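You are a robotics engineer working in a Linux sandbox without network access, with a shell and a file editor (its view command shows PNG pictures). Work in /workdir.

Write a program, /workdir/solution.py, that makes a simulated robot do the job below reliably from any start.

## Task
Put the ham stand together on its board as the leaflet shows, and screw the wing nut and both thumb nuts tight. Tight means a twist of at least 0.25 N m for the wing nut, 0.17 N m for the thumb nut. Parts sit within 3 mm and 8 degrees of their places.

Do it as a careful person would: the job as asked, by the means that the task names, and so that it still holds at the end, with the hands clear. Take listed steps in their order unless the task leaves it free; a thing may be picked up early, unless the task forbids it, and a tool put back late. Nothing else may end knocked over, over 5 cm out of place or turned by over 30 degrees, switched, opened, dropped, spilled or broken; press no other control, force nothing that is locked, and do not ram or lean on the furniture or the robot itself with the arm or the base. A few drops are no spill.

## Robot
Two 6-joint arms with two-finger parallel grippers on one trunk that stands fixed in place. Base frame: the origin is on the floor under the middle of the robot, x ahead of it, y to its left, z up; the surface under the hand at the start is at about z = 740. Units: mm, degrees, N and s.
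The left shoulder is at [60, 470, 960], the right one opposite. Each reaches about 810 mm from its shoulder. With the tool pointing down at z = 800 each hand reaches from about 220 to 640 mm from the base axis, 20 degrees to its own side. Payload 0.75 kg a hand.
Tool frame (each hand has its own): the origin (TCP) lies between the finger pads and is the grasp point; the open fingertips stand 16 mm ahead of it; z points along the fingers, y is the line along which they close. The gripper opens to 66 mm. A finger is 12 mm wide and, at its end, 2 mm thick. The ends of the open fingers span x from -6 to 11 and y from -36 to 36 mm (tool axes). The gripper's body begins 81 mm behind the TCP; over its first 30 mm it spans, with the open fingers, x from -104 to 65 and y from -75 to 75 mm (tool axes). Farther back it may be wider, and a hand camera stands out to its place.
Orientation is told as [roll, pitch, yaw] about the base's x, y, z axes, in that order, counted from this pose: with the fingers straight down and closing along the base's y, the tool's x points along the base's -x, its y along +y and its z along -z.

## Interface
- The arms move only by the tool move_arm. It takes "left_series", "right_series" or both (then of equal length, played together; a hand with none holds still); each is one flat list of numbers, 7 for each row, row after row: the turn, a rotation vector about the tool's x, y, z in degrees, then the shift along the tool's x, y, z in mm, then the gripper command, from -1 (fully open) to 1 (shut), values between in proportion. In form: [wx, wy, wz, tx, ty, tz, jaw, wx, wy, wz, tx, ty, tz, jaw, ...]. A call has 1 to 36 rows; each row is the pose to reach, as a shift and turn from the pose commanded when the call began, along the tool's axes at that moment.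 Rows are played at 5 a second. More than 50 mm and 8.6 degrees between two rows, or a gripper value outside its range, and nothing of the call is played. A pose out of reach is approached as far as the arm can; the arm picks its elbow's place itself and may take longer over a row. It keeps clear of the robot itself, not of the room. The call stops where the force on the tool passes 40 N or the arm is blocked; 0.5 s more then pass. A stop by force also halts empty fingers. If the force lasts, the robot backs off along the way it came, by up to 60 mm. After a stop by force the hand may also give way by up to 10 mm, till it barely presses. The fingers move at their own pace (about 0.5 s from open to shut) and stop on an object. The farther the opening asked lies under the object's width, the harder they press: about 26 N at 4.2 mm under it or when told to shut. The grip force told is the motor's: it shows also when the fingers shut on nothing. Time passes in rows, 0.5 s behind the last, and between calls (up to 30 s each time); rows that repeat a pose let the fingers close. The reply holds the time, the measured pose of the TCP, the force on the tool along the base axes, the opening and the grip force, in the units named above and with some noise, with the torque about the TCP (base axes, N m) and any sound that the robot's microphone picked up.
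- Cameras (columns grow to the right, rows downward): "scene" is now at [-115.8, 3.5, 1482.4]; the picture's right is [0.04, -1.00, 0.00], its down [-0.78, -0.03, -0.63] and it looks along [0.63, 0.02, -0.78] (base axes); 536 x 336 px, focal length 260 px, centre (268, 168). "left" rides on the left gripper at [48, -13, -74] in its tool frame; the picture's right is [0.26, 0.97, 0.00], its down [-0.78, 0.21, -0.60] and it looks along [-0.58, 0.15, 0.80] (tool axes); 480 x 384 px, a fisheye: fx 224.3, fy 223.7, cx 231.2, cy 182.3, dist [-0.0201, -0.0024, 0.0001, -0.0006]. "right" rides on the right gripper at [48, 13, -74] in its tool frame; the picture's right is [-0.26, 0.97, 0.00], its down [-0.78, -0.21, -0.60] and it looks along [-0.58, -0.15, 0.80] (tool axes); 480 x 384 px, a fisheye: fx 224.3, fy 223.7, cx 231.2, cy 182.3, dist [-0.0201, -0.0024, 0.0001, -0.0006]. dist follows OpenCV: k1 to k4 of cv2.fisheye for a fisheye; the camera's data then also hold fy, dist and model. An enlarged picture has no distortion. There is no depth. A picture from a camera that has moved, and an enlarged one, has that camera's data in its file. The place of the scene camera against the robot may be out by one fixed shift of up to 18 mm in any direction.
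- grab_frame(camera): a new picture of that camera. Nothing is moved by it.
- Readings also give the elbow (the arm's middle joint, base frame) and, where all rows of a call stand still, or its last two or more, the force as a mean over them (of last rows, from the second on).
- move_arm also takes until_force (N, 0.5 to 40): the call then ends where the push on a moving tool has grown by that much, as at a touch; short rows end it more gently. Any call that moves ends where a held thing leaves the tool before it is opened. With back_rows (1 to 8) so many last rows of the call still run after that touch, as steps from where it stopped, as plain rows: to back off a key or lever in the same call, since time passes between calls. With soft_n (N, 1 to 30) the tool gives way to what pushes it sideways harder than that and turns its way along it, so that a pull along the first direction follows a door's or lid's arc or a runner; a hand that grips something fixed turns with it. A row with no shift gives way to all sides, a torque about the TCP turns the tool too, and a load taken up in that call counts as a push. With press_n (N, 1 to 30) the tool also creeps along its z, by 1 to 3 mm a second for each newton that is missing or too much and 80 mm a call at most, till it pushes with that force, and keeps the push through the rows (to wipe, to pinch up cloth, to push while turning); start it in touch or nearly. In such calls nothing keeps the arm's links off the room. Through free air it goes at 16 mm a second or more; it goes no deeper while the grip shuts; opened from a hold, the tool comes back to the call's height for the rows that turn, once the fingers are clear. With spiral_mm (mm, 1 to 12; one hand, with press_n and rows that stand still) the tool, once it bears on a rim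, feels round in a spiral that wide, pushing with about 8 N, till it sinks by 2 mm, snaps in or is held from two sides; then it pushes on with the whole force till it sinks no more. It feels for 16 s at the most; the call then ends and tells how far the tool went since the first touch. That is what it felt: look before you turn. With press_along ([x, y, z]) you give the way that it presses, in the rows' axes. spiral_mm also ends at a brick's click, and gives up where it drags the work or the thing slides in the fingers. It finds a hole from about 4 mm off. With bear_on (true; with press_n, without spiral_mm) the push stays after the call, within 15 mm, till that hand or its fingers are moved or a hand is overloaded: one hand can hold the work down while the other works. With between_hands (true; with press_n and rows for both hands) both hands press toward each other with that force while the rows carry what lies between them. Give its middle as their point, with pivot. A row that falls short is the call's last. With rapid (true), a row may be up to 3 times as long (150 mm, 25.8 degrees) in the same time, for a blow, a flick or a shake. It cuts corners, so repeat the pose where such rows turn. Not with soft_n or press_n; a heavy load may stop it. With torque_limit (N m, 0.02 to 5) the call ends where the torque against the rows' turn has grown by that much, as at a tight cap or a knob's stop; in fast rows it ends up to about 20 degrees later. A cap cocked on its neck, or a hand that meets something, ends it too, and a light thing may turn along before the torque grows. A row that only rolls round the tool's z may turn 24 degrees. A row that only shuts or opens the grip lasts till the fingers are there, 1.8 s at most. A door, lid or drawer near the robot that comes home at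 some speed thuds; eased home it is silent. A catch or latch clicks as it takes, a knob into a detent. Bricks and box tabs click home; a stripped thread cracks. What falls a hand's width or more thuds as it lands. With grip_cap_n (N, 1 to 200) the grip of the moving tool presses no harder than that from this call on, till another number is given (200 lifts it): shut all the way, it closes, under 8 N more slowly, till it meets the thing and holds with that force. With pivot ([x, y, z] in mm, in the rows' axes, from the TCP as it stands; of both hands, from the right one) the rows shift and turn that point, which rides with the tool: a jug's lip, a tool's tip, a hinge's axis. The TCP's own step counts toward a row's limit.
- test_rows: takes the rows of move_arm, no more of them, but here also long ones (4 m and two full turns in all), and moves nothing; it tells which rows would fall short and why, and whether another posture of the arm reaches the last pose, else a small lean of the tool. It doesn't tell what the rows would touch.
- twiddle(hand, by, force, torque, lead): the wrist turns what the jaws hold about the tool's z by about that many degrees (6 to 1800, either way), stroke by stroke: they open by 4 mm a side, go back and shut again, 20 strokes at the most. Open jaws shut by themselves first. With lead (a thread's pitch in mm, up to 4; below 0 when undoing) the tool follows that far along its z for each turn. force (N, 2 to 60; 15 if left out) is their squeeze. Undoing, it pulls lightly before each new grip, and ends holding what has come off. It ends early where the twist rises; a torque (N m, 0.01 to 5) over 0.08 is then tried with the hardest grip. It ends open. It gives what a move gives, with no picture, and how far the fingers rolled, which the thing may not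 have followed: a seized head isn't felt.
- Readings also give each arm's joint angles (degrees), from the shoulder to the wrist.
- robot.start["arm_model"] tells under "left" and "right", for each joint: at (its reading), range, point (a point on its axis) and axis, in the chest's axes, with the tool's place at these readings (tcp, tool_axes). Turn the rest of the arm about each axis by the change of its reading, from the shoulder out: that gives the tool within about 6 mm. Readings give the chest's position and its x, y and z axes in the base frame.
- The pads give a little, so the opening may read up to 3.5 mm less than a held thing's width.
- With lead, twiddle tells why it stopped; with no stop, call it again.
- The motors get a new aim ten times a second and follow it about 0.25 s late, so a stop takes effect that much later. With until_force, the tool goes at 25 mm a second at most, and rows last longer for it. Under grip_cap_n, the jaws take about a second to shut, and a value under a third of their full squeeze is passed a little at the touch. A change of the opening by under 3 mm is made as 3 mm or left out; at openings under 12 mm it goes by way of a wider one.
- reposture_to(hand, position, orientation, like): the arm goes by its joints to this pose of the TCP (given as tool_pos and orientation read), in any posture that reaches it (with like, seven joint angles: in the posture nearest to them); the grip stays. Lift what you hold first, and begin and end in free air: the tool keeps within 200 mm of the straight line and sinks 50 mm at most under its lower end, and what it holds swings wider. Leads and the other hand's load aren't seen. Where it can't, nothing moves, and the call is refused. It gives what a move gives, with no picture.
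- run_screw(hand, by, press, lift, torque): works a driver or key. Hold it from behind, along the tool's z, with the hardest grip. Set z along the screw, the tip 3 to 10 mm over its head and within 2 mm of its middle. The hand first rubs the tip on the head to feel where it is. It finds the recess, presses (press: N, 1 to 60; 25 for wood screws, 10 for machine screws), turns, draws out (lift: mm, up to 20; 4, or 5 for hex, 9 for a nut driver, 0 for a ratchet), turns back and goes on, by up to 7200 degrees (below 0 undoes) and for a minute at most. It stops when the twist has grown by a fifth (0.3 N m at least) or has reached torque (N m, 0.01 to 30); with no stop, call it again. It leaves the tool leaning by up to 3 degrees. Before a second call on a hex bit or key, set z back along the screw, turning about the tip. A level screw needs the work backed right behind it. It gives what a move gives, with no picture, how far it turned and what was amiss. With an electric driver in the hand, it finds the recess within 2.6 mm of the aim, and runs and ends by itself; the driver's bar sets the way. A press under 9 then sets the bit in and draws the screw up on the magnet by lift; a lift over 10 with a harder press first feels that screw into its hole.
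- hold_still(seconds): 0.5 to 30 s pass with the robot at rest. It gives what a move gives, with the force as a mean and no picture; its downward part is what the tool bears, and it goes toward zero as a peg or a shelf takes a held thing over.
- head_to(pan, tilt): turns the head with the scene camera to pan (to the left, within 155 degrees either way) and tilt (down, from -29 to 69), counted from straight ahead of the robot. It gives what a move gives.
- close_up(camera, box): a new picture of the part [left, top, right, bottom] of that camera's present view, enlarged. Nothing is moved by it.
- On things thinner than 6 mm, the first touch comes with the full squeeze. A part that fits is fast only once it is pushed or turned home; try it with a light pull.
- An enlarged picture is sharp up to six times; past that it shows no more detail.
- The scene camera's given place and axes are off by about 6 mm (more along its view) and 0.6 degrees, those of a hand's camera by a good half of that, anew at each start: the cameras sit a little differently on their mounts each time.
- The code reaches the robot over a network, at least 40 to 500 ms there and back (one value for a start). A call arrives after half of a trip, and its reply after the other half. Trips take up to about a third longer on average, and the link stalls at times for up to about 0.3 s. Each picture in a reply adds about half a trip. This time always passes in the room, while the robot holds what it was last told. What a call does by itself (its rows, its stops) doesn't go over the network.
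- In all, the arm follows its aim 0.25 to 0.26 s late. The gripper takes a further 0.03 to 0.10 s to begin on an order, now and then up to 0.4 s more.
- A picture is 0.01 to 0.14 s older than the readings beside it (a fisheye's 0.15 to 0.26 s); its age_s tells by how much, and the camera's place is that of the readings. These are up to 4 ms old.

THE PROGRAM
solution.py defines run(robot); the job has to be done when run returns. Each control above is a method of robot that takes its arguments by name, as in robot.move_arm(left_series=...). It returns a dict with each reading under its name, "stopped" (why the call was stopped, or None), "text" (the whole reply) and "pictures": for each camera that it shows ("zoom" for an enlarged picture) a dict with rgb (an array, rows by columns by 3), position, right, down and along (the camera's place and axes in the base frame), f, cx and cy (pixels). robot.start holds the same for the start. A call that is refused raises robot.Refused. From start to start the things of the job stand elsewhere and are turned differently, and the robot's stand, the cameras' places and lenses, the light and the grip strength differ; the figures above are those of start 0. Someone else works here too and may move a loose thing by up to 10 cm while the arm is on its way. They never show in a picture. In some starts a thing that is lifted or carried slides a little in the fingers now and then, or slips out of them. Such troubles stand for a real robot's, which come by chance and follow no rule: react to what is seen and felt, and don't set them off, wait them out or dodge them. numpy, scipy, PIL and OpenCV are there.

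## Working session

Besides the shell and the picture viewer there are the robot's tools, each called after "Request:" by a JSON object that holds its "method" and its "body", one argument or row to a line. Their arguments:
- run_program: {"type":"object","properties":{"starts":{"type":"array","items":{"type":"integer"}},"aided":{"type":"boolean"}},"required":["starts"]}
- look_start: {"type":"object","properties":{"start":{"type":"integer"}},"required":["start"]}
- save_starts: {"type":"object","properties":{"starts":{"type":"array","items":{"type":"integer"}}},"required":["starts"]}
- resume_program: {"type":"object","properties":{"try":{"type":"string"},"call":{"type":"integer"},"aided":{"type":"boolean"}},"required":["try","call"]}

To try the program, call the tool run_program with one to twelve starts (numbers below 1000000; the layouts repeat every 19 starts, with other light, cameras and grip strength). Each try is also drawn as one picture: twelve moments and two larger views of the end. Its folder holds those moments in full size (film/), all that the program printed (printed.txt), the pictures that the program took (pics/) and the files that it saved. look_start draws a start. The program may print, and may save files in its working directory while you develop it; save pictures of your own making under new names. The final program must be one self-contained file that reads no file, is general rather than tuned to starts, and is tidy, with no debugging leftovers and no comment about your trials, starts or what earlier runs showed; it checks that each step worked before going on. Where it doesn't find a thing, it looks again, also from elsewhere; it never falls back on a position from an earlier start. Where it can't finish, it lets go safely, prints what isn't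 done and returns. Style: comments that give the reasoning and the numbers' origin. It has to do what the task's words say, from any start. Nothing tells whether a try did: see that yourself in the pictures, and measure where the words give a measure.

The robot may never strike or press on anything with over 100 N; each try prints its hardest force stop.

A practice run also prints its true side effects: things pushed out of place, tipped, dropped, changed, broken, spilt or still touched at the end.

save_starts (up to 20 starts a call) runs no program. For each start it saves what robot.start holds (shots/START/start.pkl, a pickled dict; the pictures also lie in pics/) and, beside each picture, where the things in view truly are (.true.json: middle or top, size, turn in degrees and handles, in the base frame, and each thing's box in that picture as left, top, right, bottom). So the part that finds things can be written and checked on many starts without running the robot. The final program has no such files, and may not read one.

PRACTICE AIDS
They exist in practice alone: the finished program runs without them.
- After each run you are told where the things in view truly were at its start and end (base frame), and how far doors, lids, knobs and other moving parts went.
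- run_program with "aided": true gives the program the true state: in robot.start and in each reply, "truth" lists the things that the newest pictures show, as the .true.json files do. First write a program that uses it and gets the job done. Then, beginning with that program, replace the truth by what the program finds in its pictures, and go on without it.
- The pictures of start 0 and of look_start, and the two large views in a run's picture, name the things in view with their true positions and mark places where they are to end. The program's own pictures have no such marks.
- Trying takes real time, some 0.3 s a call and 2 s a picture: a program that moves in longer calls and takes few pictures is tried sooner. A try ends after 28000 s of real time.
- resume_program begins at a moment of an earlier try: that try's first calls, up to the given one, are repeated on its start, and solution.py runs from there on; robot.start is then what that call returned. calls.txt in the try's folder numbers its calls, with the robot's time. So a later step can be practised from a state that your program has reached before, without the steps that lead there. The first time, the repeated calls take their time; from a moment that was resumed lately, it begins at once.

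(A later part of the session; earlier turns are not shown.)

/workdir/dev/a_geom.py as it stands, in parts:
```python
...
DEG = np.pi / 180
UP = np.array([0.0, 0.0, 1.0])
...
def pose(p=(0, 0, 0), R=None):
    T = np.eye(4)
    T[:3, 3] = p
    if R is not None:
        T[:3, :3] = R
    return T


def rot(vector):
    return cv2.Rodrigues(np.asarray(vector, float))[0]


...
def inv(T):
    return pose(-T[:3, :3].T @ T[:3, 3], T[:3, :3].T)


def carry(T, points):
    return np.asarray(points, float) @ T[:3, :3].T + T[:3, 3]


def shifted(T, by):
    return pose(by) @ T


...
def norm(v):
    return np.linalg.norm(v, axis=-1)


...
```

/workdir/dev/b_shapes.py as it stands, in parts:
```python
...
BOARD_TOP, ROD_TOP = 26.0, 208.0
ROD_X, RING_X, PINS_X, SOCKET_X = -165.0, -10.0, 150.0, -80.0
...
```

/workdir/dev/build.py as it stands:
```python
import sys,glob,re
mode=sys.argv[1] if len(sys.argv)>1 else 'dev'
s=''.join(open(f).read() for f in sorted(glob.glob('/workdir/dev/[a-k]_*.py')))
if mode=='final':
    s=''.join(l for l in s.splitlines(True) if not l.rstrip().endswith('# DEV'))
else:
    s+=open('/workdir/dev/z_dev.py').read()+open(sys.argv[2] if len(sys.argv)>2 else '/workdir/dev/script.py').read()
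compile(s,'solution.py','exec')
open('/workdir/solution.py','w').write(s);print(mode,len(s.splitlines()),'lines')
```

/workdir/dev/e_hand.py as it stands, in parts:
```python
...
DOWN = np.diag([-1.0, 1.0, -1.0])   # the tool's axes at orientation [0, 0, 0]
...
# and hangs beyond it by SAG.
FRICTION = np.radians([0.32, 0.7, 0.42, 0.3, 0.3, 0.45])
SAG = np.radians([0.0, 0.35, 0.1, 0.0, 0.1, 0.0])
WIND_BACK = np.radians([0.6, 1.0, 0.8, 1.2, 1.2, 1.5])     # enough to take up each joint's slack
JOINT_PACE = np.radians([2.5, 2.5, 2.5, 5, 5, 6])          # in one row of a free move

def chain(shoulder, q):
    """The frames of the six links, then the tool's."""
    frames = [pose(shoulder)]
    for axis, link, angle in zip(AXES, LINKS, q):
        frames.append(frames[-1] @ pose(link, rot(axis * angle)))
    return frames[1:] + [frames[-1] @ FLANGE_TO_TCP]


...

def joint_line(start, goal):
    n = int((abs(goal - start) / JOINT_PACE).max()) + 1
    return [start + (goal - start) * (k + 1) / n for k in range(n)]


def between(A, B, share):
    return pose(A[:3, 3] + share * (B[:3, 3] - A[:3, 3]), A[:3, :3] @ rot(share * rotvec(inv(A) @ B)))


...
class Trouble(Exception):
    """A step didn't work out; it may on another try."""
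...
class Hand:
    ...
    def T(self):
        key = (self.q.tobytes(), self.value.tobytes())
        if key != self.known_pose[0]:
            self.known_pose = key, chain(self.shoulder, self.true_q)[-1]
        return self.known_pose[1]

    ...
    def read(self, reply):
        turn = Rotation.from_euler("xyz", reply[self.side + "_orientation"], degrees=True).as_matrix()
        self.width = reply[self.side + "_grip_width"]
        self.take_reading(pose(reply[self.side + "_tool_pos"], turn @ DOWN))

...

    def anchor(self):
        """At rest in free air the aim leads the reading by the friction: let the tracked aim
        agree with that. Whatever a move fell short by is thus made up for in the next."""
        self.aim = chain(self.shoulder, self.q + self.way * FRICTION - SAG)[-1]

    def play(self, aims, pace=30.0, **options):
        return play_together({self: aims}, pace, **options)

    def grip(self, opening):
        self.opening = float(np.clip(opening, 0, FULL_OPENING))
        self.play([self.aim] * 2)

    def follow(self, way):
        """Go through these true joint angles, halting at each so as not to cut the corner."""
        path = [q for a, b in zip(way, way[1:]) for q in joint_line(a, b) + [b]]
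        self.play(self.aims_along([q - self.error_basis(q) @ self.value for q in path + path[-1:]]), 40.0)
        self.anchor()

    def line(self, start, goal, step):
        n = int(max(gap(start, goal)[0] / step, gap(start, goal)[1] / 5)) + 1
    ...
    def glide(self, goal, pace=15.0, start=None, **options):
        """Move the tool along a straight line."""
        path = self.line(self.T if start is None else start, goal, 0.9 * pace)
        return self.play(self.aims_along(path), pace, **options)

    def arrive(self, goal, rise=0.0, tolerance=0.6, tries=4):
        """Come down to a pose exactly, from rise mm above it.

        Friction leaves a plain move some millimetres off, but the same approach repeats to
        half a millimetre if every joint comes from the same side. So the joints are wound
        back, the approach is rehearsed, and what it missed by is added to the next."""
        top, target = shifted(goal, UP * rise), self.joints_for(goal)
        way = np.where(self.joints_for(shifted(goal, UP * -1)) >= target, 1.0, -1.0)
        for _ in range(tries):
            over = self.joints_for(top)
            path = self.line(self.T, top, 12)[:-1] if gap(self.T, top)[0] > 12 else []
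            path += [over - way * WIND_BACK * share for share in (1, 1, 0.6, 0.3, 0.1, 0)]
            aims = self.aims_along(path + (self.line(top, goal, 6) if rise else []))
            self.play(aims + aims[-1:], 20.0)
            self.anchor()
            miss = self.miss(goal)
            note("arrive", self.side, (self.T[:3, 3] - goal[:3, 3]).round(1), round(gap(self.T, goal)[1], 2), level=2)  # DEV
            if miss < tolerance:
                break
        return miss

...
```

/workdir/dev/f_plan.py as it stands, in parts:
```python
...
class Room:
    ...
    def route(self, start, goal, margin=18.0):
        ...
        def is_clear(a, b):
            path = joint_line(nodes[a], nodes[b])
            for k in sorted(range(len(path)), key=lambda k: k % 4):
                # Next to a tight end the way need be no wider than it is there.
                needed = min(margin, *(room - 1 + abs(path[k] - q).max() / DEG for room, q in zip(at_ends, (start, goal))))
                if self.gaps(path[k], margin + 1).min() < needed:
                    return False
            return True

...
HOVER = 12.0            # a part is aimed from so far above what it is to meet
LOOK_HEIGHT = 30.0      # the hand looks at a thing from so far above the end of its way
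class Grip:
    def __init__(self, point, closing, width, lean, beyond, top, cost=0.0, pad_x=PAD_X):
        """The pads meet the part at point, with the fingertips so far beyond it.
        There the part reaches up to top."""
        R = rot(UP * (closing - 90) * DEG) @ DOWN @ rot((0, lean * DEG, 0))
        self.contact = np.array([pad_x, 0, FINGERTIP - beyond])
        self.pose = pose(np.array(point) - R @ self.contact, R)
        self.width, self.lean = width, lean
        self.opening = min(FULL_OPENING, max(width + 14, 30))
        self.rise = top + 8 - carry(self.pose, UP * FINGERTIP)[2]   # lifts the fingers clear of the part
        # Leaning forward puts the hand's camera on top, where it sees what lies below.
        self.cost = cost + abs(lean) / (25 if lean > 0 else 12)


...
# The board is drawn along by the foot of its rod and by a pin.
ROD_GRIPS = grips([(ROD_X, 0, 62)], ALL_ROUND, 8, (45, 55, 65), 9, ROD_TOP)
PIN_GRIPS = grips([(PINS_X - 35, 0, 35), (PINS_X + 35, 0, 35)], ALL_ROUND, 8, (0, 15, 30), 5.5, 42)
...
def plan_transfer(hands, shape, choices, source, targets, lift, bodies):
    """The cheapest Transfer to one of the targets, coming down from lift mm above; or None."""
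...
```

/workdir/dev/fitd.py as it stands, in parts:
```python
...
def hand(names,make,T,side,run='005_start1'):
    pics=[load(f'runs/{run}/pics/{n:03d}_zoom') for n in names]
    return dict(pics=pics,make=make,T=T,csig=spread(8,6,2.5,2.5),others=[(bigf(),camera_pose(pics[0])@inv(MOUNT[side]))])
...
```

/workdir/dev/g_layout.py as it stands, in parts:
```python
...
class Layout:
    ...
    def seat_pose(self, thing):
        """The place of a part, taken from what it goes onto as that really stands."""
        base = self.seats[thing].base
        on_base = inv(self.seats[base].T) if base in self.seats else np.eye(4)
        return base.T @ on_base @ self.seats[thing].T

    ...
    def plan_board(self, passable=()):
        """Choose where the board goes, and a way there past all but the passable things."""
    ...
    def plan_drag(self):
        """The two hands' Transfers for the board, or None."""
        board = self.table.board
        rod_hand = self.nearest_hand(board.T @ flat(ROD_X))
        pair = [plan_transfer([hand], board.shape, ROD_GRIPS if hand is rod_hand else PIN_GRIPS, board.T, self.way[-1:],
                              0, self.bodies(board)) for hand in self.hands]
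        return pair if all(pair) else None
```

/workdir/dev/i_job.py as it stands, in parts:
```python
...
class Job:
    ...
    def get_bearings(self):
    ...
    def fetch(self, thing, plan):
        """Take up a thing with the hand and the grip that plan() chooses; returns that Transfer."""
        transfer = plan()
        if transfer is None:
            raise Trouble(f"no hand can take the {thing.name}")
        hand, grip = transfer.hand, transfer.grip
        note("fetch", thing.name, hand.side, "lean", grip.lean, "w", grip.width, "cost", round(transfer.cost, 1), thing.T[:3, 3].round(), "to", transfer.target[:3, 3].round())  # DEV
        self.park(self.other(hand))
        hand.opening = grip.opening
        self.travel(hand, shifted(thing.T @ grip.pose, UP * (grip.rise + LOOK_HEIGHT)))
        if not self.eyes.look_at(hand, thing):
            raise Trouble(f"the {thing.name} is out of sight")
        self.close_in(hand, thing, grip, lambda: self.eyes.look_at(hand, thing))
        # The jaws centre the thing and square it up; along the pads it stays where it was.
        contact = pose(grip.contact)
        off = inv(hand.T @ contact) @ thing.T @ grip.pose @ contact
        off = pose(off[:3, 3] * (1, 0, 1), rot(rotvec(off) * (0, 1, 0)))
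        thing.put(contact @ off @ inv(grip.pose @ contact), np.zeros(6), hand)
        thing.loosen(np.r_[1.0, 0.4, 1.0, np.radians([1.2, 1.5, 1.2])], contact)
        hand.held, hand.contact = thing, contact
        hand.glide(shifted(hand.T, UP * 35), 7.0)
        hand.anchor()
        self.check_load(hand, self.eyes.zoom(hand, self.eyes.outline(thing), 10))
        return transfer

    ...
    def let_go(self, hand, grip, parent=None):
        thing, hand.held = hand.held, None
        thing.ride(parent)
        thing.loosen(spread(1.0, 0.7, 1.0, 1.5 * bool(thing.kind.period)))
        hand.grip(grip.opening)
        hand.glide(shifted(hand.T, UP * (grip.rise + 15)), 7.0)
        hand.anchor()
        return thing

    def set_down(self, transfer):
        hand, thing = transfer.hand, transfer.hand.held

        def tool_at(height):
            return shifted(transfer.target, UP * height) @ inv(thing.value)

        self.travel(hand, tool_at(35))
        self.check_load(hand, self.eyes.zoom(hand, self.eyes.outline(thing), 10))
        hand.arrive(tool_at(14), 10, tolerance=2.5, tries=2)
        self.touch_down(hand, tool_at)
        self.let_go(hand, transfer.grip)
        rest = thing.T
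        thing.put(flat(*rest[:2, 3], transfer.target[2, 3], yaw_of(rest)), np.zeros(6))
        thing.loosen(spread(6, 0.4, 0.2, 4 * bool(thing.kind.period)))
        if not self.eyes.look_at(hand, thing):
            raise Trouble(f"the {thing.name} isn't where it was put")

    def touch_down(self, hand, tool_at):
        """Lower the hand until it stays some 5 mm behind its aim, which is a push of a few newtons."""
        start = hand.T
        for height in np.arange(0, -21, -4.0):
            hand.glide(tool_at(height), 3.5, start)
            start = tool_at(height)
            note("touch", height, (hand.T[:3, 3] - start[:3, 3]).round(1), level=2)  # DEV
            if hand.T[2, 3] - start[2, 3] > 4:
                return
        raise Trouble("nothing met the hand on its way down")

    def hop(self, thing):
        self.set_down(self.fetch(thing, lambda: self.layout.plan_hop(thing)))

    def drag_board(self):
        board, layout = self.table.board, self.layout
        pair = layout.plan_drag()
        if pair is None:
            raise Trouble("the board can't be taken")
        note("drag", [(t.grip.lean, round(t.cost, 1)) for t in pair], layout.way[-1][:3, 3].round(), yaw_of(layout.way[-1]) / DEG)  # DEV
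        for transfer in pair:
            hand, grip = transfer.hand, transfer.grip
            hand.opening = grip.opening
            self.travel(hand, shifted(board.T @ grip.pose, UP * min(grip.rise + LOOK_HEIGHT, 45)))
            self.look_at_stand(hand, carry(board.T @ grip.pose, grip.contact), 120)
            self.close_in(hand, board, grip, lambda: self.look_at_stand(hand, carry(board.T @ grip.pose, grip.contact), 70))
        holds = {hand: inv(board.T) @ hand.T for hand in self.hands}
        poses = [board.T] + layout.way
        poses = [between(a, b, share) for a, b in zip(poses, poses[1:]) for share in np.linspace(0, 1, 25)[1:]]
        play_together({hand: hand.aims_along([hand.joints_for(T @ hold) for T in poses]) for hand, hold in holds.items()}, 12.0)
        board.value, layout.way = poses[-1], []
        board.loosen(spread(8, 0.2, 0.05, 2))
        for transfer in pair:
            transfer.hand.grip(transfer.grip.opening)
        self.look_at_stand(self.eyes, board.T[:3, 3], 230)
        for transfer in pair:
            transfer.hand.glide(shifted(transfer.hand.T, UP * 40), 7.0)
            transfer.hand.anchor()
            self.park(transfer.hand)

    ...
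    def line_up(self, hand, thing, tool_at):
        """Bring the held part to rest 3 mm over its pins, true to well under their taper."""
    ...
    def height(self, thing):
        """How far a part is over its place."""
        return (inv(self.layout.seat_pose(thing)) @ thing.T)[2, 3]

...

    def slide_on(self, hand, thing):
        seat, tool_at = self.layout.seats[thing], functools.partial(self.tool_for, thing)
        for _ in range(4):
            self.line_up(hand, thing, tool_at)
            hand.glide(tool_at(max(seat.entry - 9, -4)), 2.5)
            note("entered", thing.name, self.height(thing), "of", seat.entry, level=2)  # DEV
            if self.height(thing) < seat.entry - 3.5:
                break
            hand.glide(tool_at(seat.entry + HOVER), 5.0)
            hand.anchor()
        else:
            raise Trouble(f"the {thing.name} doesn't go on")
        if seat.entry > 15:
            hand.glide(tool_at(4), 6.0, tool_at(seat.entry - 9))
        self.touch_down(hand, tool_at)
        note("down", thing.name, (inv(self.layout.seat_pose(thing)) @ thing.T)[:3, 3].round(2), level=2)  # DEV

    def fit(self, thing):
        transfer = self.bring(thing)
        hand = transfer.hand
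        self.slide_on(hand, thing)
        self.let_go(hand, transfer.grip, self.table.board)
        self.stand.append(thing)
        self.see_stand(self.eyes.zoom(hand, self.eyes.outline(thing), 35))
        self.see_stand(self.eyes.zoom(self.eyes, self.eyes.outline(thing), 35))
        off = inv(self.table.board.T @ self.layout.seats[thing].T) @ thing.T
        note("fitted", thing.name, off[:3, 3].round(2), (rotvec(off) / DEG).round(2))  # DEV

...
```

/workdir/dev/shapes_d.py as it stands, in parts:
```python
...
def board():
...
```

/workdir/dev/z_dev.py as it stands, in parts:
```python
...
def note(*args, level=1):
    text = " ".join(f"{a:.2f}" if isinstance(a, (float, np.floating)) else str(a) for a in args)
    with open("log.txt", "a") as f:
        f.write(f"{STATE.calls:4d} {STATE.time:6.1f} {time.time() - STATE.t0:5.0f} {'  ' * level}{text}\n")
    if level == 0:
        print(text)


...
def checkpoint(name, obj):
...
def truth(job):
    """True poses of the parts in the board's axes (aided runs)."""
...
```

```bash
cd /workdir
python3 - <<'E'
p='dev/e_hand.py';s=open(p).read()
s=s.replace("FRICTION = np.radians([0.32, 0.7, 0.42, 0.3, 0.3, 0.45])","FRICTION = np.radians([0.28, 0.58, 0.38, 0.13, 0.1, 0.27])")
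s=s.replace("WIND_BACK = np.radians([0.6, 1.0, 0.8, 1.2, 1.2, 1.5]) ","WIND_BACK = np.radians([0.6, 0.8, 0.7, 0.8, 0.8, 1.2]) ")
s=s.replace("JOINT_PACE = np.radians([2.5, 2.5, 2.5, 5, 5, 6]) ","JOINT_PACE = np.radians([3.5, 3.5, 3.5, 6, 6, 7]) ")
s=s.replace('''def joint_line(start, goal):
    n = int((abs(goal - start) / JOINT_PACE).max()) + 1''','''def joint_line(start, goal, fineness=1):
    n = int(fineness * (abs(goal - start) / JOINT_PACE).max()) + 1''')
s=s.replace("path + path[-1:]]), 40.0)","path + path[-1:]]), 48.0)")
s=s.replace('''    def anchor(self):''','''    def anchor(self, share=1.0):''')
s=s.replace("        self.aim = chain(self.shoulder, self.q + self.way * FRICTION - SAG)[-1]\n","        self.aim = between(self.aim, chain(self.shoulder, self.q + self.way * FRICTION - SAG)[-1], share)\n")
s=s.replace("for share in (1, 1, 0.6, 0.3, 0.1, 0)]","for share in (1, 1, 0.67, 0.33, 0)]")
s=s.replace('''            self.anchor()
            miss = self.miss(goal)
''','''            miss = self.miss(goal)
            self.anchor(1.0 if miss > 2 else 0.5)   # half of a small miss is mere scatter
''')
s=s.replace('''    def arrive(self, goal''','''    def sink(self, depth, pace, **options):
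        """Lower the aim straight down. No joint is led anew, so none jumps sideways."""
        return self.play([shifted(self.aim, UP * -depth)], pace, **options)

    def lift(self, height):
        self.glide(shifted(self.T, UP * height), 8.0)
        self.anchor()

    def arrive(self, goal''')
open(p,'w').write(s)
p='dev/f_plan.py';s=open(p).read()
s=s.replace("path = joint_line(nodes[a], nodes[b])","path = joint_line(nodes[a], nodes[b], 1.6)")
s=s.replace("@ DOWN @ rot((0, lean * DEG, 0))\n        # The point shows","@ DOWN @ rot((0, -lean * DEG, 0))\n        # The point shows")
s=s.replace("(45, 55, 65), 9, ROD_TOP)","(45, 55, 65), 9, 70)")
s=s.replace("        # Leaning forward puts the hand's camera on top","        # A positive lean puts the hand's camera on top")
open(p,'w').write(s)
p='dev/g_layout.py';s=open(p).read()
s=s.replace('''        pair = [plan_transfer([hand], board.shape, ROD_GRIPS if hand is rod_hand else PIN_GRIPS, board.T, self.way[-1:],
''','''        way = carry(inv(board.T) @ self.way[-1], (PINS_X, 0, 0)) - (PINS_X, 0, 0)
        pushing = [g for g in PIN_GRIPS if abs(g.pose[:3, 1] @ way) > 0.8 * norm(way)]  # a pad drives the pin
        pair = [plan_transfer([hand], board.shape, ROD_GRIPS if hand is rod_hand else pushing, board.T, self.way[-1:],
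''')
open(p,'w').write(s)
p='dev/i_job.py';s=open(p).read()
s=s.replace('''        hand.glide(shifted(hand.T, UP * 35), 7.0)
        hand.anchor()
''','''        hand.lift(35)
''')
s=s.replace('''        hand.glide(shifted(hand.T, UP * (grip.rise + 15)), 7.0)
        hand.anchor()
''','''        hand.lift(grip.rise + 15)
''')
s=s.replace('''            transfer.hand.glide(shifted(transfer.hand.T, UP * 40), 7.0)
            transfer.hand.anchor()
''','''            transfer.hand.lift(40)
''')
a=s.index("    def touch_down");b=s.index("    def hop(")
s=s[:a]+'''    def touch_down(self, hand, height):
        """Lower the hand by about height, until it trails its aim by 3.5 mm: a push of some 5 N."""
        start, aimed = hand.T[2, 3], 0.0
        for step in [height + 3.0] + [3.0] * 6:
            hand.sink(step, 4.0)
            aimed += step
            note("touch", aimed, start - hand.T[2, 3], level=2)  # DEV
            if aimed - (start - hand.T[2, 3]) > 3.5:
                return
        raise Trouble("nothing met the hand on its way down")

'''+s[b:]
s=s.replace('''        hand.arrive(tool_at(14), 10, tolerance=2.5, tries=2)
        self.touch_down(hand, tool_at)
''','''        hand.arrive(tool_at(10), 12, tolerance=3, tries=2)
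        self.touch_down(hand, thing.T[2, 3] - transfer.target[2, 3])
''')
s=s.replace("UP * min(grip.rise + LOOK_HEIGHT, 45)))","UP * (grip.rise + LOOK_HEIGHT)))")
a=s.index("    def slide_on");b=s.index("    def fit(")
s=s[:a]+'''    def slide_on(self, hand, thing):
        seat, tool_at = self.layout.seats[thing], functools.partial(self.tool_for, thing)
        for _ in range(4):
            self.line_up(hand, thing, tool_at)
            hand.sink(self.height(thing) - seat.entry + 8, 3.0)
            note("entered", thing.name, (inv(self.layout.seat_pose(thing)) @ thing.T)[:3, 3], "of", seat.entry, level=2)  # DEV
            if self.height(thing) < seat.entry - 3.5:
                break
            hand.lift(HOVER)
        else:
            raise Trouble(f"the {thing.name} doesn't go on")
        if self.height(thing) > 12:
            hand.sink(self.height(thing) - 8, 7.0)
            note("lowered", thing.name, (inv(self.layout.seat_pose(thing)) @ thing.T)[:3, 3], level=2)  # DEV
        self.touch_down(hand, max(0.0, self.height(thing)))
        note("down", thing.name, (inv(self.layout.seat_pose(thing)) @ thing.T)[:3, 3].round(2), level=2)  # DEV

'''+s[b:]
open(p,'w').write(s)
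E
cat > dev/script.py <<'E'
def script(robot):
    job = Job(robot); t = job.table
    job.get_bearings(); checkpoint("bearings", job)
    job.layout.plan_board()
    if job.layout.way: job.drag_board()
    for th in (t.cradle, t.dish, t.upright, t.arm):
        checkpoint(th.name, job); job.fit(th); truth(job)
    checkpoint("wing", job)
E
python3 dev/build.py
```

```text
dev 1960 lines
```

Request:
{"method": "run_program", "body": {
  "starts": [0,3],
  "aided": true
}}

```text
start 0: the program ran to its end; ended at 57 s after 24 calls; force stops 0; side effects: none; picture: runs/014_start0/film.png
truly, at the start (base frame, mm): ham stand board middle [524.0, -22.0, 844.0], turned -89.0 degrees; hip cradle middle [501.0, -389.0, 765.0], turned -91.0 degrees; drip dish middle [522.0, 312.0, 756.0], turned 92.0 degrees; dark upright middle [480.0, 446.0, 822.0], turned 76.0 degrees; stand arm middle [414.0, 368.0, 756.0], turned -86.0 degrees; hoof yoke middle [493.0, -315.0, 800.0], turned -90.0 degrees; clamp bar middle [318.0, -270.0, 746.0], turned -117.0 degrees; wing nut middle [489.0, 383.0, 756.0], turned 114.0 degrees; thumb nut middle [338.0, -369.0, 746.0], turned 136.0 degrees; thumb nut middle [486.0, -464.0, 752.0], turned -86.0 degrees; yoke tray middle [468.0, -390.0, 753.0], turned -90.0 degrees; upright tray middle [465.0, 362.0, 746.0], turned -86.0 degrees
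truly, at the end (base frame, mm): ham stand board middle [524.0, -22.0, 844.0], turned -89.0 degrees; hip cradle middle [501.0, -389.0, 765.0], turned -91.0 degrees; drip dish middle [522.0, 312.0, 756.0], turned 92.0 degrees; dark upright middle [480.0, 446.0, 822.0], turned 76.0 degrees; stand arm middle [414.0, 368.0, 756.0], turned -86.0 degrees; hoof yoke middle [493.0, -315.0, 800.0], turned -90.0 degrees; clamp bar middle [318.0, -270.0, 746.0], turned -117.0 degrees; wing nut middle [489.0, 383.0, 756.0], turned 114.0 degrees; thumb nut middle [338.0, -369.0, 746.0], turned 136.0 degrees; thumb nut middle [486.0, -464.0, 752.0], turned -86.0 degrees; yoke tray middle [468.0, -390.0, 753.0], turned -90.0 degrees; ham stand leaflet middle [780.0, -17.0, 873.0], turned -101.0 degrees; bundle of envelopes middle [310.0, 850.0, 807.0], turned 80.0 degrees
solution.py:519: RuntimeWarning: invalid value encountered in sqrt
  scale = np.sqrt(np.diag(belief.cov)) + 1e-12
  File "solution.py", line 1540, in see
    sightings = fit_edges(self.belief, [view], things, blockers or self.blockers())
  File "solution.py", line 564, in fit_edges
    change = search_edges(belief, sightings)
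  File "solution.py", line 525, in search_edges
    _, size, modes = np.linalg.svd(stack, full_matrices=False)
                     ~~~~~~~~~~~~~^^^^^^^^^^^^^^^^^^^^^^^^^^^^
    u, s, vh = gufunc(a, signature=signature)
               ~~~~~~^^^^^^^^^^^^^^^^^^^^^^^^
    raise LinAlgError("SVD did not converge")
numpy.linalg.LinAlgError: SVD did not converge

end 24 calls 57.00 s 83 real

start 3: the program ran to its end; ended at 39 s after 19 calls; force stops 0; side effects: none; picture: runs/014_start3/film.png
truly, at the start (base frame, mm): ham stand board middle [512.0, -5.0, 844.0], turned -92.0 degrees; hip cradle middle [522.0, -425.0, 765.0], turned -77.0 degrees; drip dish middle [478.0, 288.0, 756.0], turned -89.0 degrees; dark upright middle [488.0, 391.0, 822.0], turned -80.0 degrees; stand arm middle [382.0, 372.0, 756.0], turned -89.0 degrees; hoof yoke middle [485.0, -306.0, 800.0], turned -77.0 degrees; clamp bar middle [317.0, -282.0, 746.0], turned -98.0 degrees; wing nut middle [433.0, 358.0, 756.0], turned 116.0 degrees; thumb nut middle [313.0, -427.0, 746.0], turned -16.0 degrees; thumb nut middle [445.0, -452.0, 752.0], turned 87.0 degrees; upright tray middle [432.0, 362.0, 746.0], turned -89.0 degrees
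truly, at the end (base frame, mm): ham stand board middle [512.0, -5.0, 844.0], turned -92.0 degrees; hip cradle middle [522.0, -425.0, 765.0], turned -77.0 degrees; drip dish middle [478.0, 288.0, 756.0], turned -89.0 degrees; dark upright middle [488.0, 391.0, 822.0], turned -80.0 degrees; stand arm middle [382.0, 372.0, 756.0], turned -89.0 degrees; hoof yoke middle [485.0, -306.0, 800.0], turned -77.0 degrees; clamp bar middle [317.0, -282.0, 746.0], turned -98.0 degrees; wing nut middle [433.0, 358.0, 756.0], turned 116.0 degrees; thumb nut middle [313.0, -427.0, 746.0], turned -16.0 degrees; thumb nut middle [445.0, -452.0, 752.0], turned 87.0 degrees; upright tray middle [432.0, 362.0, 746.0], turned -89.0 degrees; yellow t-shirt middle [741.0, 468.0, 777.0], its own corners (two of the hem, then the upper outer ends) [[738.0, 472.0, 769.0], [747.0, 463.0, 746.0], [762.0, 537.0, 746.0], [752.0, 388.0, 766.0]], the middle of its top edge [803.0, 472.0, 750.0], 21% lying open; white wash basket middle [748.0, 475.0, 780.0], turned 0.0 degrees
solution.py:519: RuntimeWarning: invalid value encountered in sqrt
  scale = np.sqrt(np.diag(belief.cov)) + 1e-12
  File "solution.py", line 1540, in see
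    sightings = fit_edges(self.belief, [view], things, blockers or self.blockers())
  File "solution.py", line 564, in fit_edges
    change = search_edges(belief, sightings)
  File "solution.py", line 525, in search_edges
    _, size, modes = np.linalg.svd(stack, full_matrices=False)
                     ~~~~~~~~~~~~~^^^^^^^^^^^^^^^^^^^^^^^^^^^^
    u, s, vh = gufunc(a, signature=signature)
               ~~~~~~^^^^^^^^^^^^^^^^^^^^^^^^
    raise LinAlgError("SVD did not converge")
numpy.linalg.LinAlgError: SVD did not converge

end 19 calls 38.80 s 62 real
```

```bash
cd /workdir; sed -i 's/scale = np.sqrt(np.diag(belief.cov)) + 1e-12/scale = np.sqrt(abs(np.diag(belief.cov))) + 1e-6/' dev/c_vision.py; python3 dev/build.py; sed -n 15,30p runs/014_start0/log.txt | cut -c1-150
```

```text
dev 1960 lines
  11   12.2    38     travel left [504. 209. 879.] via 0
  13   35.6    57       v1 left 0.67 board:160:0.67 moved [28.71  4.59]
  15   36.9    60       v2 left 1.00 fingers:62:1.00 moved [6.44 0.3 ]
  17   38.3    62       v3 left 1.00 fingers:162:1.00 moved [0.15 0.19]
  19   39.7    65       v4 left 0.99 fingers:84:0.99 moved [0.07 0.04]
  19   39.7    65     travel left [443. 115. 905.] via 1
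  21   46.3    72       v5 left 0.85 board:262:0.85 moved [19.04  2.55]
  21   46.3    72     travel left [ 250.  560. 1100.] via 0
  22   52.0    77     travel right [ 496. -118.  922.] via 0
  24   57.0    83   File "solution.py", line 1540, in see
    sightings = fit_edges(self.belief, [view], things, blockers or self.blockers())
  File "solution.py", line 564, in fit_edges
    change = search_edges(belief, sightings)
  File "solution.py", line 525, in search_edges
    _, size, modes = np.linalg.svd(stack, full_matrices=False)
                     ~~~~~~~~~~~~~^^^^^^^^^^^^^^^^^^^^^^^^^^^^
```

Request:
{"method": "run_program", "body": {
  "starts": [0,3],
  "aided": true
}}

```text
start 0: the program ran to its end; ended at 118 s after 55 calls; force stops 0; side effects: ham board is still touched; picture: runs/015_start0/film.png
truly, at the start (base frame, mm): ham stand board middle [524.0, -22.0, 844.0], turned -89.0 degrees; hip cradle middle [501.0, -389.0, 765.0], turned -91.0 degrees; drip dish middle [522.0, 312.0, 756.0], turned 92.0 degrees; dark upright middle [480.0, 446.0, 822.0], turned 76.0 degrees; stand arm middle [414.0, 368.0, 756.0], turned -86.0 degrees; hoof yoke middle [493.0, -315.0, 800.0], turned -90.0 degrees; clamp bar middle [318.0, -270.0, 746.0], turned -117.0 degrees; wing nut middle [489.0, 383.0, 756.0], turned 114.0 degrees; thumb nut middle [338.0, -369.0, 746.0], turned 136.0 degrees; thumb nut middle [486.0, -464.0, 752.0], turned -86.0 degrees; yoke tray middle [468.0, -390.0, 753.0], turned -90.0 degrees; upright tray middle [465.0, 362.0, 746.0], turned -86.0 degrees
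truly, at the end (base frame, mm): ham stand board middle [497.0, -19.0, 844.0], turned -89.0 degrees; hip cradle middle [501.0, -389.0, 765.0], turned -91.0 degrees; drip dish middle [522.0, 312.0, 756.0], turned 92.0 degrees; dark upright middle [480.0, 446.0, 822.0], turned 76.0 degrees; stand arm middle [414.0, 368.0, 756.0], turned -86.0 degrees; hoof yoke middle [493.0, -315.0, 800.0], turned -90.0 degrees; clamp bar middle [318.0, -270.0, 746.0], turned -117.0 degrees; wing nut middle [489.0, 383.0, 756.0], turned 114.0 degrees; thumb nut middle [338.0, -369.0, 746.0], turned 136.0 degrees; thumb nut middle [486.0, -464.0, 752.0], turned -86.0 degrees; yoke tray middle [468.0, -390.0, 753.0], turned -90.0 degrees; upright tray middle [465.0, 362.0, 746.0], turned -86.0 degrees; ham stand leaflet middle [780.0, -17.0, 873.0], turned -101.0 degrees; yellow t-shirt middle [741.0, 468.0, 777.0], its own corners (two of the hem, then the upper outer ends) [[738.0, 472.0, 769.0], [747.0, 463.0, 746.0], [762.0, 537.0, 746.0], [752.0, 388.0, 766.0]], the middle of its top edge [803.0, 472.0, 750.0], 21% lying open; white wash basket middle [748.0, 475.0, 780.0], turned 0.0 degrees
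Traceback (most recent call last):
  File "solution.py", line 1947, in run
    script(robot)
    ~~~~~~^^^^^^^
  File "solution.py", line 1957, in script
    if job.layout.way: job.drag_board()
                       ~~~~~~~~~~~~~~^^
  File "solution.py", line 1747, in drag_board
    play_together({hand: hand.aims_along([hand.joints_for(T @ hold) for T in poses]) for hand, hold in holds.items()}, 12.0)
    ~~~~~~~~~~~~~^^^^^^^^^^^^^^^^^^^^^^^^^^^^^^^^^^^^^^^^^^^^^^^^^^^^^^^^^^^^^^^^^^^^^^^^^^^^^^^^^^^^^^^^^^^^^^^^^^^^^^^^^^^
  File "solution.py", line 1085, in play_together
    raise Stopped(reply["stopped"])
<run_path>.Stopped: stopped in row 9 (left hand): the held thing left the tool; the commanded pose is now the measured one

end 55 calls 118.00 s 176 real

start 3: the program ran to its end; ended at 107 s after 51 calls; force stops 0; side effects: ham board is still touched; picture: runs/015_start3/film.png
truly, at the start (base frame, mm): ham stand board middle [512.0, -5.0, 844.0], turned -92.0 degrees; hip cradle middle [522.0, -425.0, 765.0], turned -77.0 degrees; drip dish middle [478.0, 288.0, 756.0], turned -89.0 degrees; dark upright middle [488.0, 391.0, 822.0], turned -80.0 degrees; stand arm middle [382.0, 372.0, 756.0], turned -89.0 degrees; hoof yoke middle [485.0, -306.0, 800.0], turned -77.0 degrees; clamp bar middle [317.0, -282.0, 746.0], turned -98.0 degrees; wing nut middle [433.0, 358.0, 756.0], turned 116.0 degrees; thumb nut middle [313.0, -427.0, 746.0], turned -16.0 degrees; thumb nut middle [445.0, -452.0, 752.0], turned 87.0 degrees; upright tray middle [432.0, 362.0, 746.0], turned -89.0 degrees
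truly, at the end (base frame, mm): ham stand board middle [429.0, 0.0, 844.0], turned -94.0 degrees; hip cradle middle [522.0, -425.0, 765.0], turned -77.0 degrees; drip dish middle [478.0, 288.0, 756.0], turned -89.0 degrees; dark upright middle [488.0, 391.0, 822.0], turned -80.0 degrees; stand arm middle [382.0, 372.0, 756.0], turned -89.0 degrees; hoof yoke middle [485.0, -306.0, 800.0], turned -77.0 degrees; clamp bar middle [317.0, -282.0, 746.0], turned -98.0 degrees; wing nut middle [433.0, 358.0, 756.0], turned 116.0 degrees; thumb nut middle [313.0, -427.0, 746.0], turned -16.0 degrees; thumb nut middle [445.0, -452.0, 752.0], turned 87.0 degrees; yoke tray middle [477.0, -384.0, 753.0], turned -77.0 degrees; upright tray middle [432.0, 362.0, 746.0], turned -89.0 degrees; ham stand leaflet middle [783.0, -104.0, 873.0], turned -103.0 degrees; yellow t-shirt middle [741.0, 468.0, 777.0], its own corners (two of the hem, then the upper outer ends) [[738.0, 472.0, 769.0], [747.0, 463.0, 746.0], [762.0, 537.0, 746.0], [752.0, 388.0, 766.0]], the middle of its top edge [803.0, 472.0, 750.0], 21% lying open
Traceback (most recent call last):
  File "solution.py", line 1947, in run
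    script(robot)
    ~~~~~~^^^^^^^
  File "solution.py", line 1957, in script
    if job.layout.way: job.drag_board()
                       ~~~~~~~~~~~~~~^^
  File "solution.py", line 1747, in drag_board
    play_together({hand: hand.aims_along([hand.joints_for(T @ hold) for T in poses]) for hand, hold in holds.items()}, 12.0)
    ~~~~~~~~~~~~~^^^^^^^^^^^^^^^^^^^^^^^^^^^^^^^^^^^^^^^^^^^^^^^^^^^^^^^^^^^^^^^^^^^^^^^^^^^^^^^^^^^^^^^^^^^^^^^^^^^^^^^^^^^
  File "solution.py", line 1085, in play_together
    raise Stopped(reply["stopped"])
<run_path>.Stopped: stopped in row 16 (left hand): the held thing left the tool; the commanded pose is now the measured one

end 51 calls 106.50 s 156 real
```

```bash
cd /workdir; sed -n 15,80p runs/015_start0/log.txt | cut -c1-150 | grep -v '^ *File\|^    [a-z~]'; sed -n 30,80p runs/015_start3/log.txt | cut -c1-150| grep -v '^ *File\|^    [a-z~]'
```

```text
  11   12.2    35     travel left [505. 203. 880.] via 0
  13   34.9    54       v1 left 0.63 board:161:0.63 moved [25.75  4.5 ]
  15   36.4    57       v2 left 1.00 fingers:60:1.00 moved [6.97 0.26]
  17   37.9    59       v3 left 1.00 fingers:162:1.00 moved [0.15 0.16]
  19   39.3    62       v4 left 0.99 fingers:86:0.99 moved [0.06 0.02]
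  19   39.3    62     travel left [443. 109. 905.] via 1
  21   45.8    70       v5 left 0.87 board:260:0.87 moved [19.57  2.53]
  21   45.8    70     travel left [ 250.  560. 1100.] via 0
  22   51.5    74     travel right [ 495. -119.  922.] via 0
  24   56.5    80       v6 right 0.89 board:208:0.89 moved [11.6   3.49]
  26   58.0    83       v7 right 1.00 fingers:62:1.00 moved [5.12 0.26]
  28   59.4    85       v8 right 0.99 fingers:158:0.99 moved [0.08 0.09]
  30   60.9    88       v9 right 1.00 fingers:86:1.00 moved [0.03 0.05]
  30   60.9    88     travel right [ 525. -185.  906.] via 0
  32   65.3    94       v10 right 0.85 board:173:0.85 moved [11.57  1.59]
  32   65.3    94     travel right [ 250. -560. 1100.] via 0
  33   70.0    98   ground 272.00 board [525.1 -20.8 740.1] -89.45
  33   70.0    98   checkpoint bearings 33
  33   70.0    99   drag [(55, np.float64(2.7)), (0, np.float64(2.1))] [385.  -5. 740.] -77.45
  33   70.0    99     travel left [516. 142. 857.] via 1
  36   77.7   108       v11 left 0.61 board:81:0.61 moved [7.52 1.16]
  37   80.3   110     arrive left [2.2 0.1 1.1] 0.25
  38   80.3   112       v12 left 0.95 board:146:0.95 moved [0.7  0.21]
  39   83.4   114     arrive left [ 1.1 -0.1  0.3] 0.21
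  40   86.4   118     arrive left [ 0.4 -0.1  0.1] 0.19
  41   86.4   119       v13 left 0.79 board:98:0.79 moved [1.23 0.09]
  41   86.4   119     grasp board miss [ 0.52  0.1  -0.31] 0.12
  42   87.8   121     width 7.50 of 8
  42   87.8   121     travel right [ 527. -211.  836.] via 0
  44   94.0   133       v14 right 0.83 board:53:0.83 moved [1.41 0.33]
  45   96.5   136     arrive right [ 0.2 -1.4 -0.6] 0.37
  46   96.5   137       v15 right 0.96 board:55:0.96 moved [0.92 0.12]
  47   99.9   142     arrive right [ 0.3 -0.2 -1.4] 0.13
  48  103.3   148     arrive right [ 1.  -0.1  0.2] 0.17
  49  106.7   153     arrive right [ 0.4 -0.4  0.9] 0.21
  50  106.7   155       v16 right 0.95 board:51:0.95 moved [0.68 0.15]
  51  110.3   161     arrive right [0.5 0.5 0.8] 0.14
  52  113.7   167     arrive right [ 0.1 -0.  -0.8] 0.28
  53  113.7   168       v17 right 0.96 board:57:0.96 moved [0.71 0.15]
  53  113.7   168     grasp board miss [-0.18 -0.06 -0.24] 0.21
  54  115.2   171     width 7.80 of 8
  55  118.0   176   STOPPED move_arm stopped in row 9 (left hand): the held thing left the tool; the commanded pose is now the measured one
  55  118.0   176 Traceback (most recent call last):
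                       ~~~~~~~~~~~~~~^^
<run_path>.Stopped: stopped in row 9 (left hand): the held thing left the tool; the commanded pose is now the measured one

  55  118.0   176 end 55 calls 118.00 s 176 real
  32   62.8    92     travel right [ 250. -560. 1100.] via 0
  33   67.7    97   ground 267.00 board [508.9  -6.1 740.1] -92.20
  33   67.7    97   checkpoint bearings 33
  33   67.7    97   drag [(55, np.float64(3.4)), (0, np.float64(1.8))] [345.   2. 740.] -88.20
  33   67.7    97     travel left [509. 155. 857.] via 1
  35   74.5   105       v11 left 0.73 board:55:0.73 moved [0.8  0.45]
  36   77.0   107     arrive left [2.8 1.2 1.2] 0.32
  37   79.3   109     arrive left [-0.1  0.8  0.6] 0.33
  38   79.3   111       v12 left 0.96 board:171:0.96 moved [0.6  0.28]
  39   82.3   113     arrive left [ 0.8  0.2 -1.1] 0.15
  40   85.5   117     arrive left [ 0.5  0.7 -0.3] 0.31
  41   85.5   118       v13 left 0.89 board:97:0.89 moved [0.16 0.07]
  41   85.5   118     grasp board miss [-0.19  0.45 -0.32] 0.27
  42   86.9   120     width 7.70 of 8
  42   86.9   120     travel right [ 502. -196.  836.] via 0
  44   92.7   131       v14 right 0.84 board:49:0.84 moved [0.8  0.15]
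  45   95.3   134     arrive right [1.7 2.  2. ] 0.47
  46   97.9   138     arrive right [ 0.5  0.5 -0.4] 0.21
  47   97.9   140       v15 right 0.90 board:75:0.90 moved [0.76 0.26]
  48  101.0   145     arrive right [-0.3  0.4 -0.7] 0.27
  49  101.0   146       v16 right 0.92 board:56:0.92 moved [0.3  0.05]
  49  101.0   146     grasp board miss [-0.48  0.48 -0.65] 0.26
  50  102.3   148     width 7.60 of 8
  51  106.5   156   STOPPED move_arm stopped in row 16 (left hand): the held thing left the tool; the commanded pose is now the measured one
  51  106.5   156 Traceback (most recent call last):
                       ~~~~~~~~~~~~~~^^
<run_path>.Stopped: stopped in row 16 (left hand): the held thing left the tool; the commanded pose is now the measured one

  51  106.5   156 end 51 calls 106.50 s 156 real
```

View /workdir/runs/015_start3/film.png

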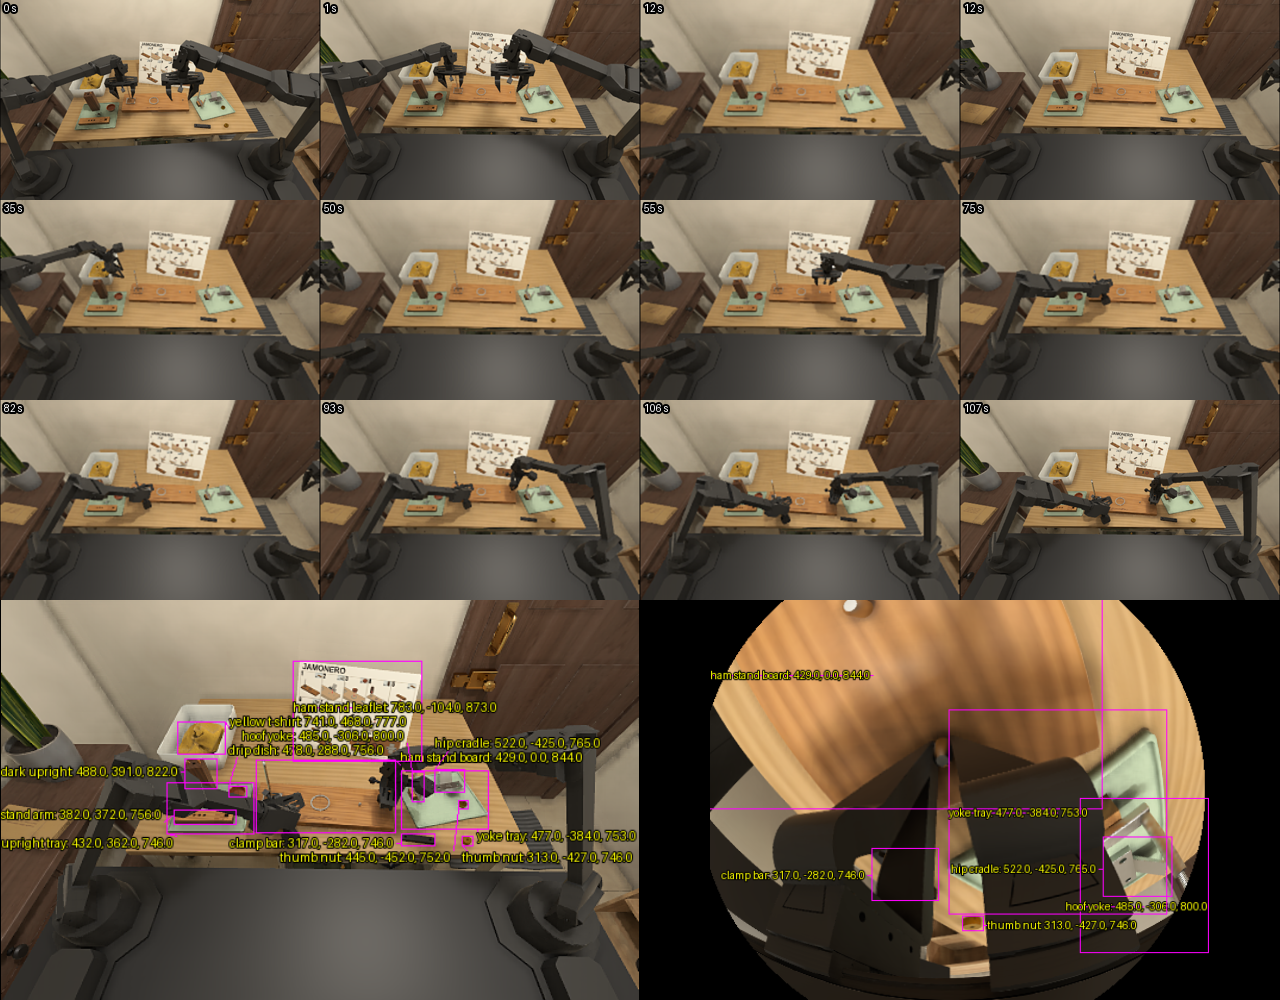

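```bash
cd /workdir; cat > dev/s_drag.py <<'E'
def script(robot):
    def tool(r, side): return pose(r[side + "_tool_pos"], Rotation.from_euler("xyz", r[side + "_orientation"], degrees=True).as_matrix() @ DOWN)
    r = robot.hold_still(seconds=0.5); ims = []
    for k in range(6):
        for side in ("left", "right"):
            note(k, side, r[side + "_tool_pos"], r[side + "_orientation"], r[side + "_ft_force"], r[side + "_grip_width"], r[side + "_finger_force"], level=0)
            ims.append(robot.close_up(camera=side, box=[150, 90, 310, 250])["pictures"]["zoom"]["rgb"][::1, ::1, ::-1])
        if r["stopped"]: break
        rows = {}
        for side in ("left", "right"):
            d = tool(r, side)[:3, :3].T @ np.array([-7., 0, 0])
            rows[side + "_series"] = [float(x) for i in (1, 2, 3) for x in (0, 0, 0, *(d * i), 1)]
        r = robot.move_arm(**rows)
    cv2.imwrite("m.jpg", np.vstack([np.hstack([cv2.resize(i, (300, 300)) for i in ims[j::2]]) for j in (0, 1)]))
E
python3 dev/build.py dev dev/s_drag.py
```

```text
dev 1966 lines
```

Request:
{"method": "resume_program", "body": {
  "try": "runs/015_start3",
  "call": 50
}}

```text
start 3: the program ran to its end; ended at 111 s after 18 calls; force stops 0; side effects: ham board is still touched; picture: runs/016_start3/film.png
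truly, at the start (base frame, mm): ham stand board middle [512.0, -5.0, 844.0], turned -92.0 degrees; hip cradle middle [522.0, -425.0, 765.0], turned -77.0 degrees; drip dish middle [478.0, 288.0, 756.0], turned -89.0 degrees; dark upright middle [488.0, 391.0, 822.0], turned -80.0 degrees; stand arm middle [382.0, 372.0, 756.0], turned -89.0 degrees; hoof yoke middle [485.0, -306.0, 800.0], turned -77.0 degrees; clamp bar middle [317.0, -282.0, 746.0], turned -98.0 degrees; wing nut middle [433.0, 358.0, 756.0], turned 116.0 degrees; thumb nut middle [313.0, -427.0, 746.0], turned -16.0 degrees; thumb nut middle [445.0, -452.0, 752.0], turned 87.0 degrees; upright tray middle [432.0, 362.0, 746.0], turned -89.0 degrees
truly, at the end (base frame, mm): ham stand board middle [422.0, -3.0, 844.0], turned -94.0 degrees; hip cradle middle [522.0, -425.0, 765.0], turned -77.0 degrees; drip dish middle [478.0, 288.0, 756.0], turned -89.0 degrees; dark upright middle [488.0, 391.0, 822.0], turned -80.0 degrees; stand arm middle [382.0, 372.0, 756.0], turned -89.0 degrees; hoof yoke middle [485.0, -306.0, 800.0], turned -77.0 degrees; clamp bar middle [317.0, -282.0, 746.0], turned -98.0 degrees; wing nut middle [433.0, 358.0, 756.0], turned 116.0 degrees; thumb nut middle [313.0, -427.0, 746.0], turned -16.0 degrees; thumb nut middle [445.0, -452.0, 752.0], turned 87.0 degrees; yoke tray middle [477.0, -384.0, 753.0], turned -77.0 degrees; upright tray middle [432.0, 362.0, 746.0], turned -89.0 degrees; ham stand leaflet middle [783.0, -104.0, 873.0], turned -103.0 degrees
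0 left [510.7, 144.1, 810.7] [1.9, 57.1, -152.9] [-2.9, 2.2, 3.1] 7.70 33.80
0 right [504.8, -191.7, 785.9] [2.2, -0.8, -104.8] [2.8, 1.6, 5.1] 7.60 33.40
1 left [498.7, 143.6, 809.7] [2.1, 57.7, -153.8] [10.4, -9.0, -0.4] 7.70 33.30
1 right [491.5, -192.1, 785.8] [2.8, 0.0, -104.9] [13.2, 7.1, 0.6] 7.70 33.20
2 left [477.6, 143.2, 808.2] [1.8, 57.7, -154.0] [9.3, -8.8, 0.2] 7.70 33.70
2 right [469.2, -191.7, 785.7] [2.6, -0.1, -104.8] [12.4, 6.8, 0.8] 7.70 32.80
3 left [455.4, 143.3, 806.9] [1.8, 57.4, -153.9] [8.7, -8.0, 1.2] 7.70 33.10
3 right [450.2, -191.1, 785.4] [2.7, 0.0, -104.9] [11.6, 6.5, 1.5] 7.70 33.30
4 left [433.7, 142.6, 805.3] [1.6, 57.3, -154.1] [8.7, -8.9, 0.6] 7.70 32.70
4 right [429.3, -191.1, 785.4] [2.7, -0.1, -105.0] [10.7, 6.2, 0.4] 7.70 32.60
5 left [407.1, 143.3, 803.4] [0.9, 57.3, -154.3] [-0.3, 0.9, 1.6] 0.00 25.60
5 right [407.1, -191.5, 785.5] [2.6, -0.2, -105.0] [1.9, 1.4, -0.1] 7.70 33.10
end 18 calls 110.70 s 117 real
```

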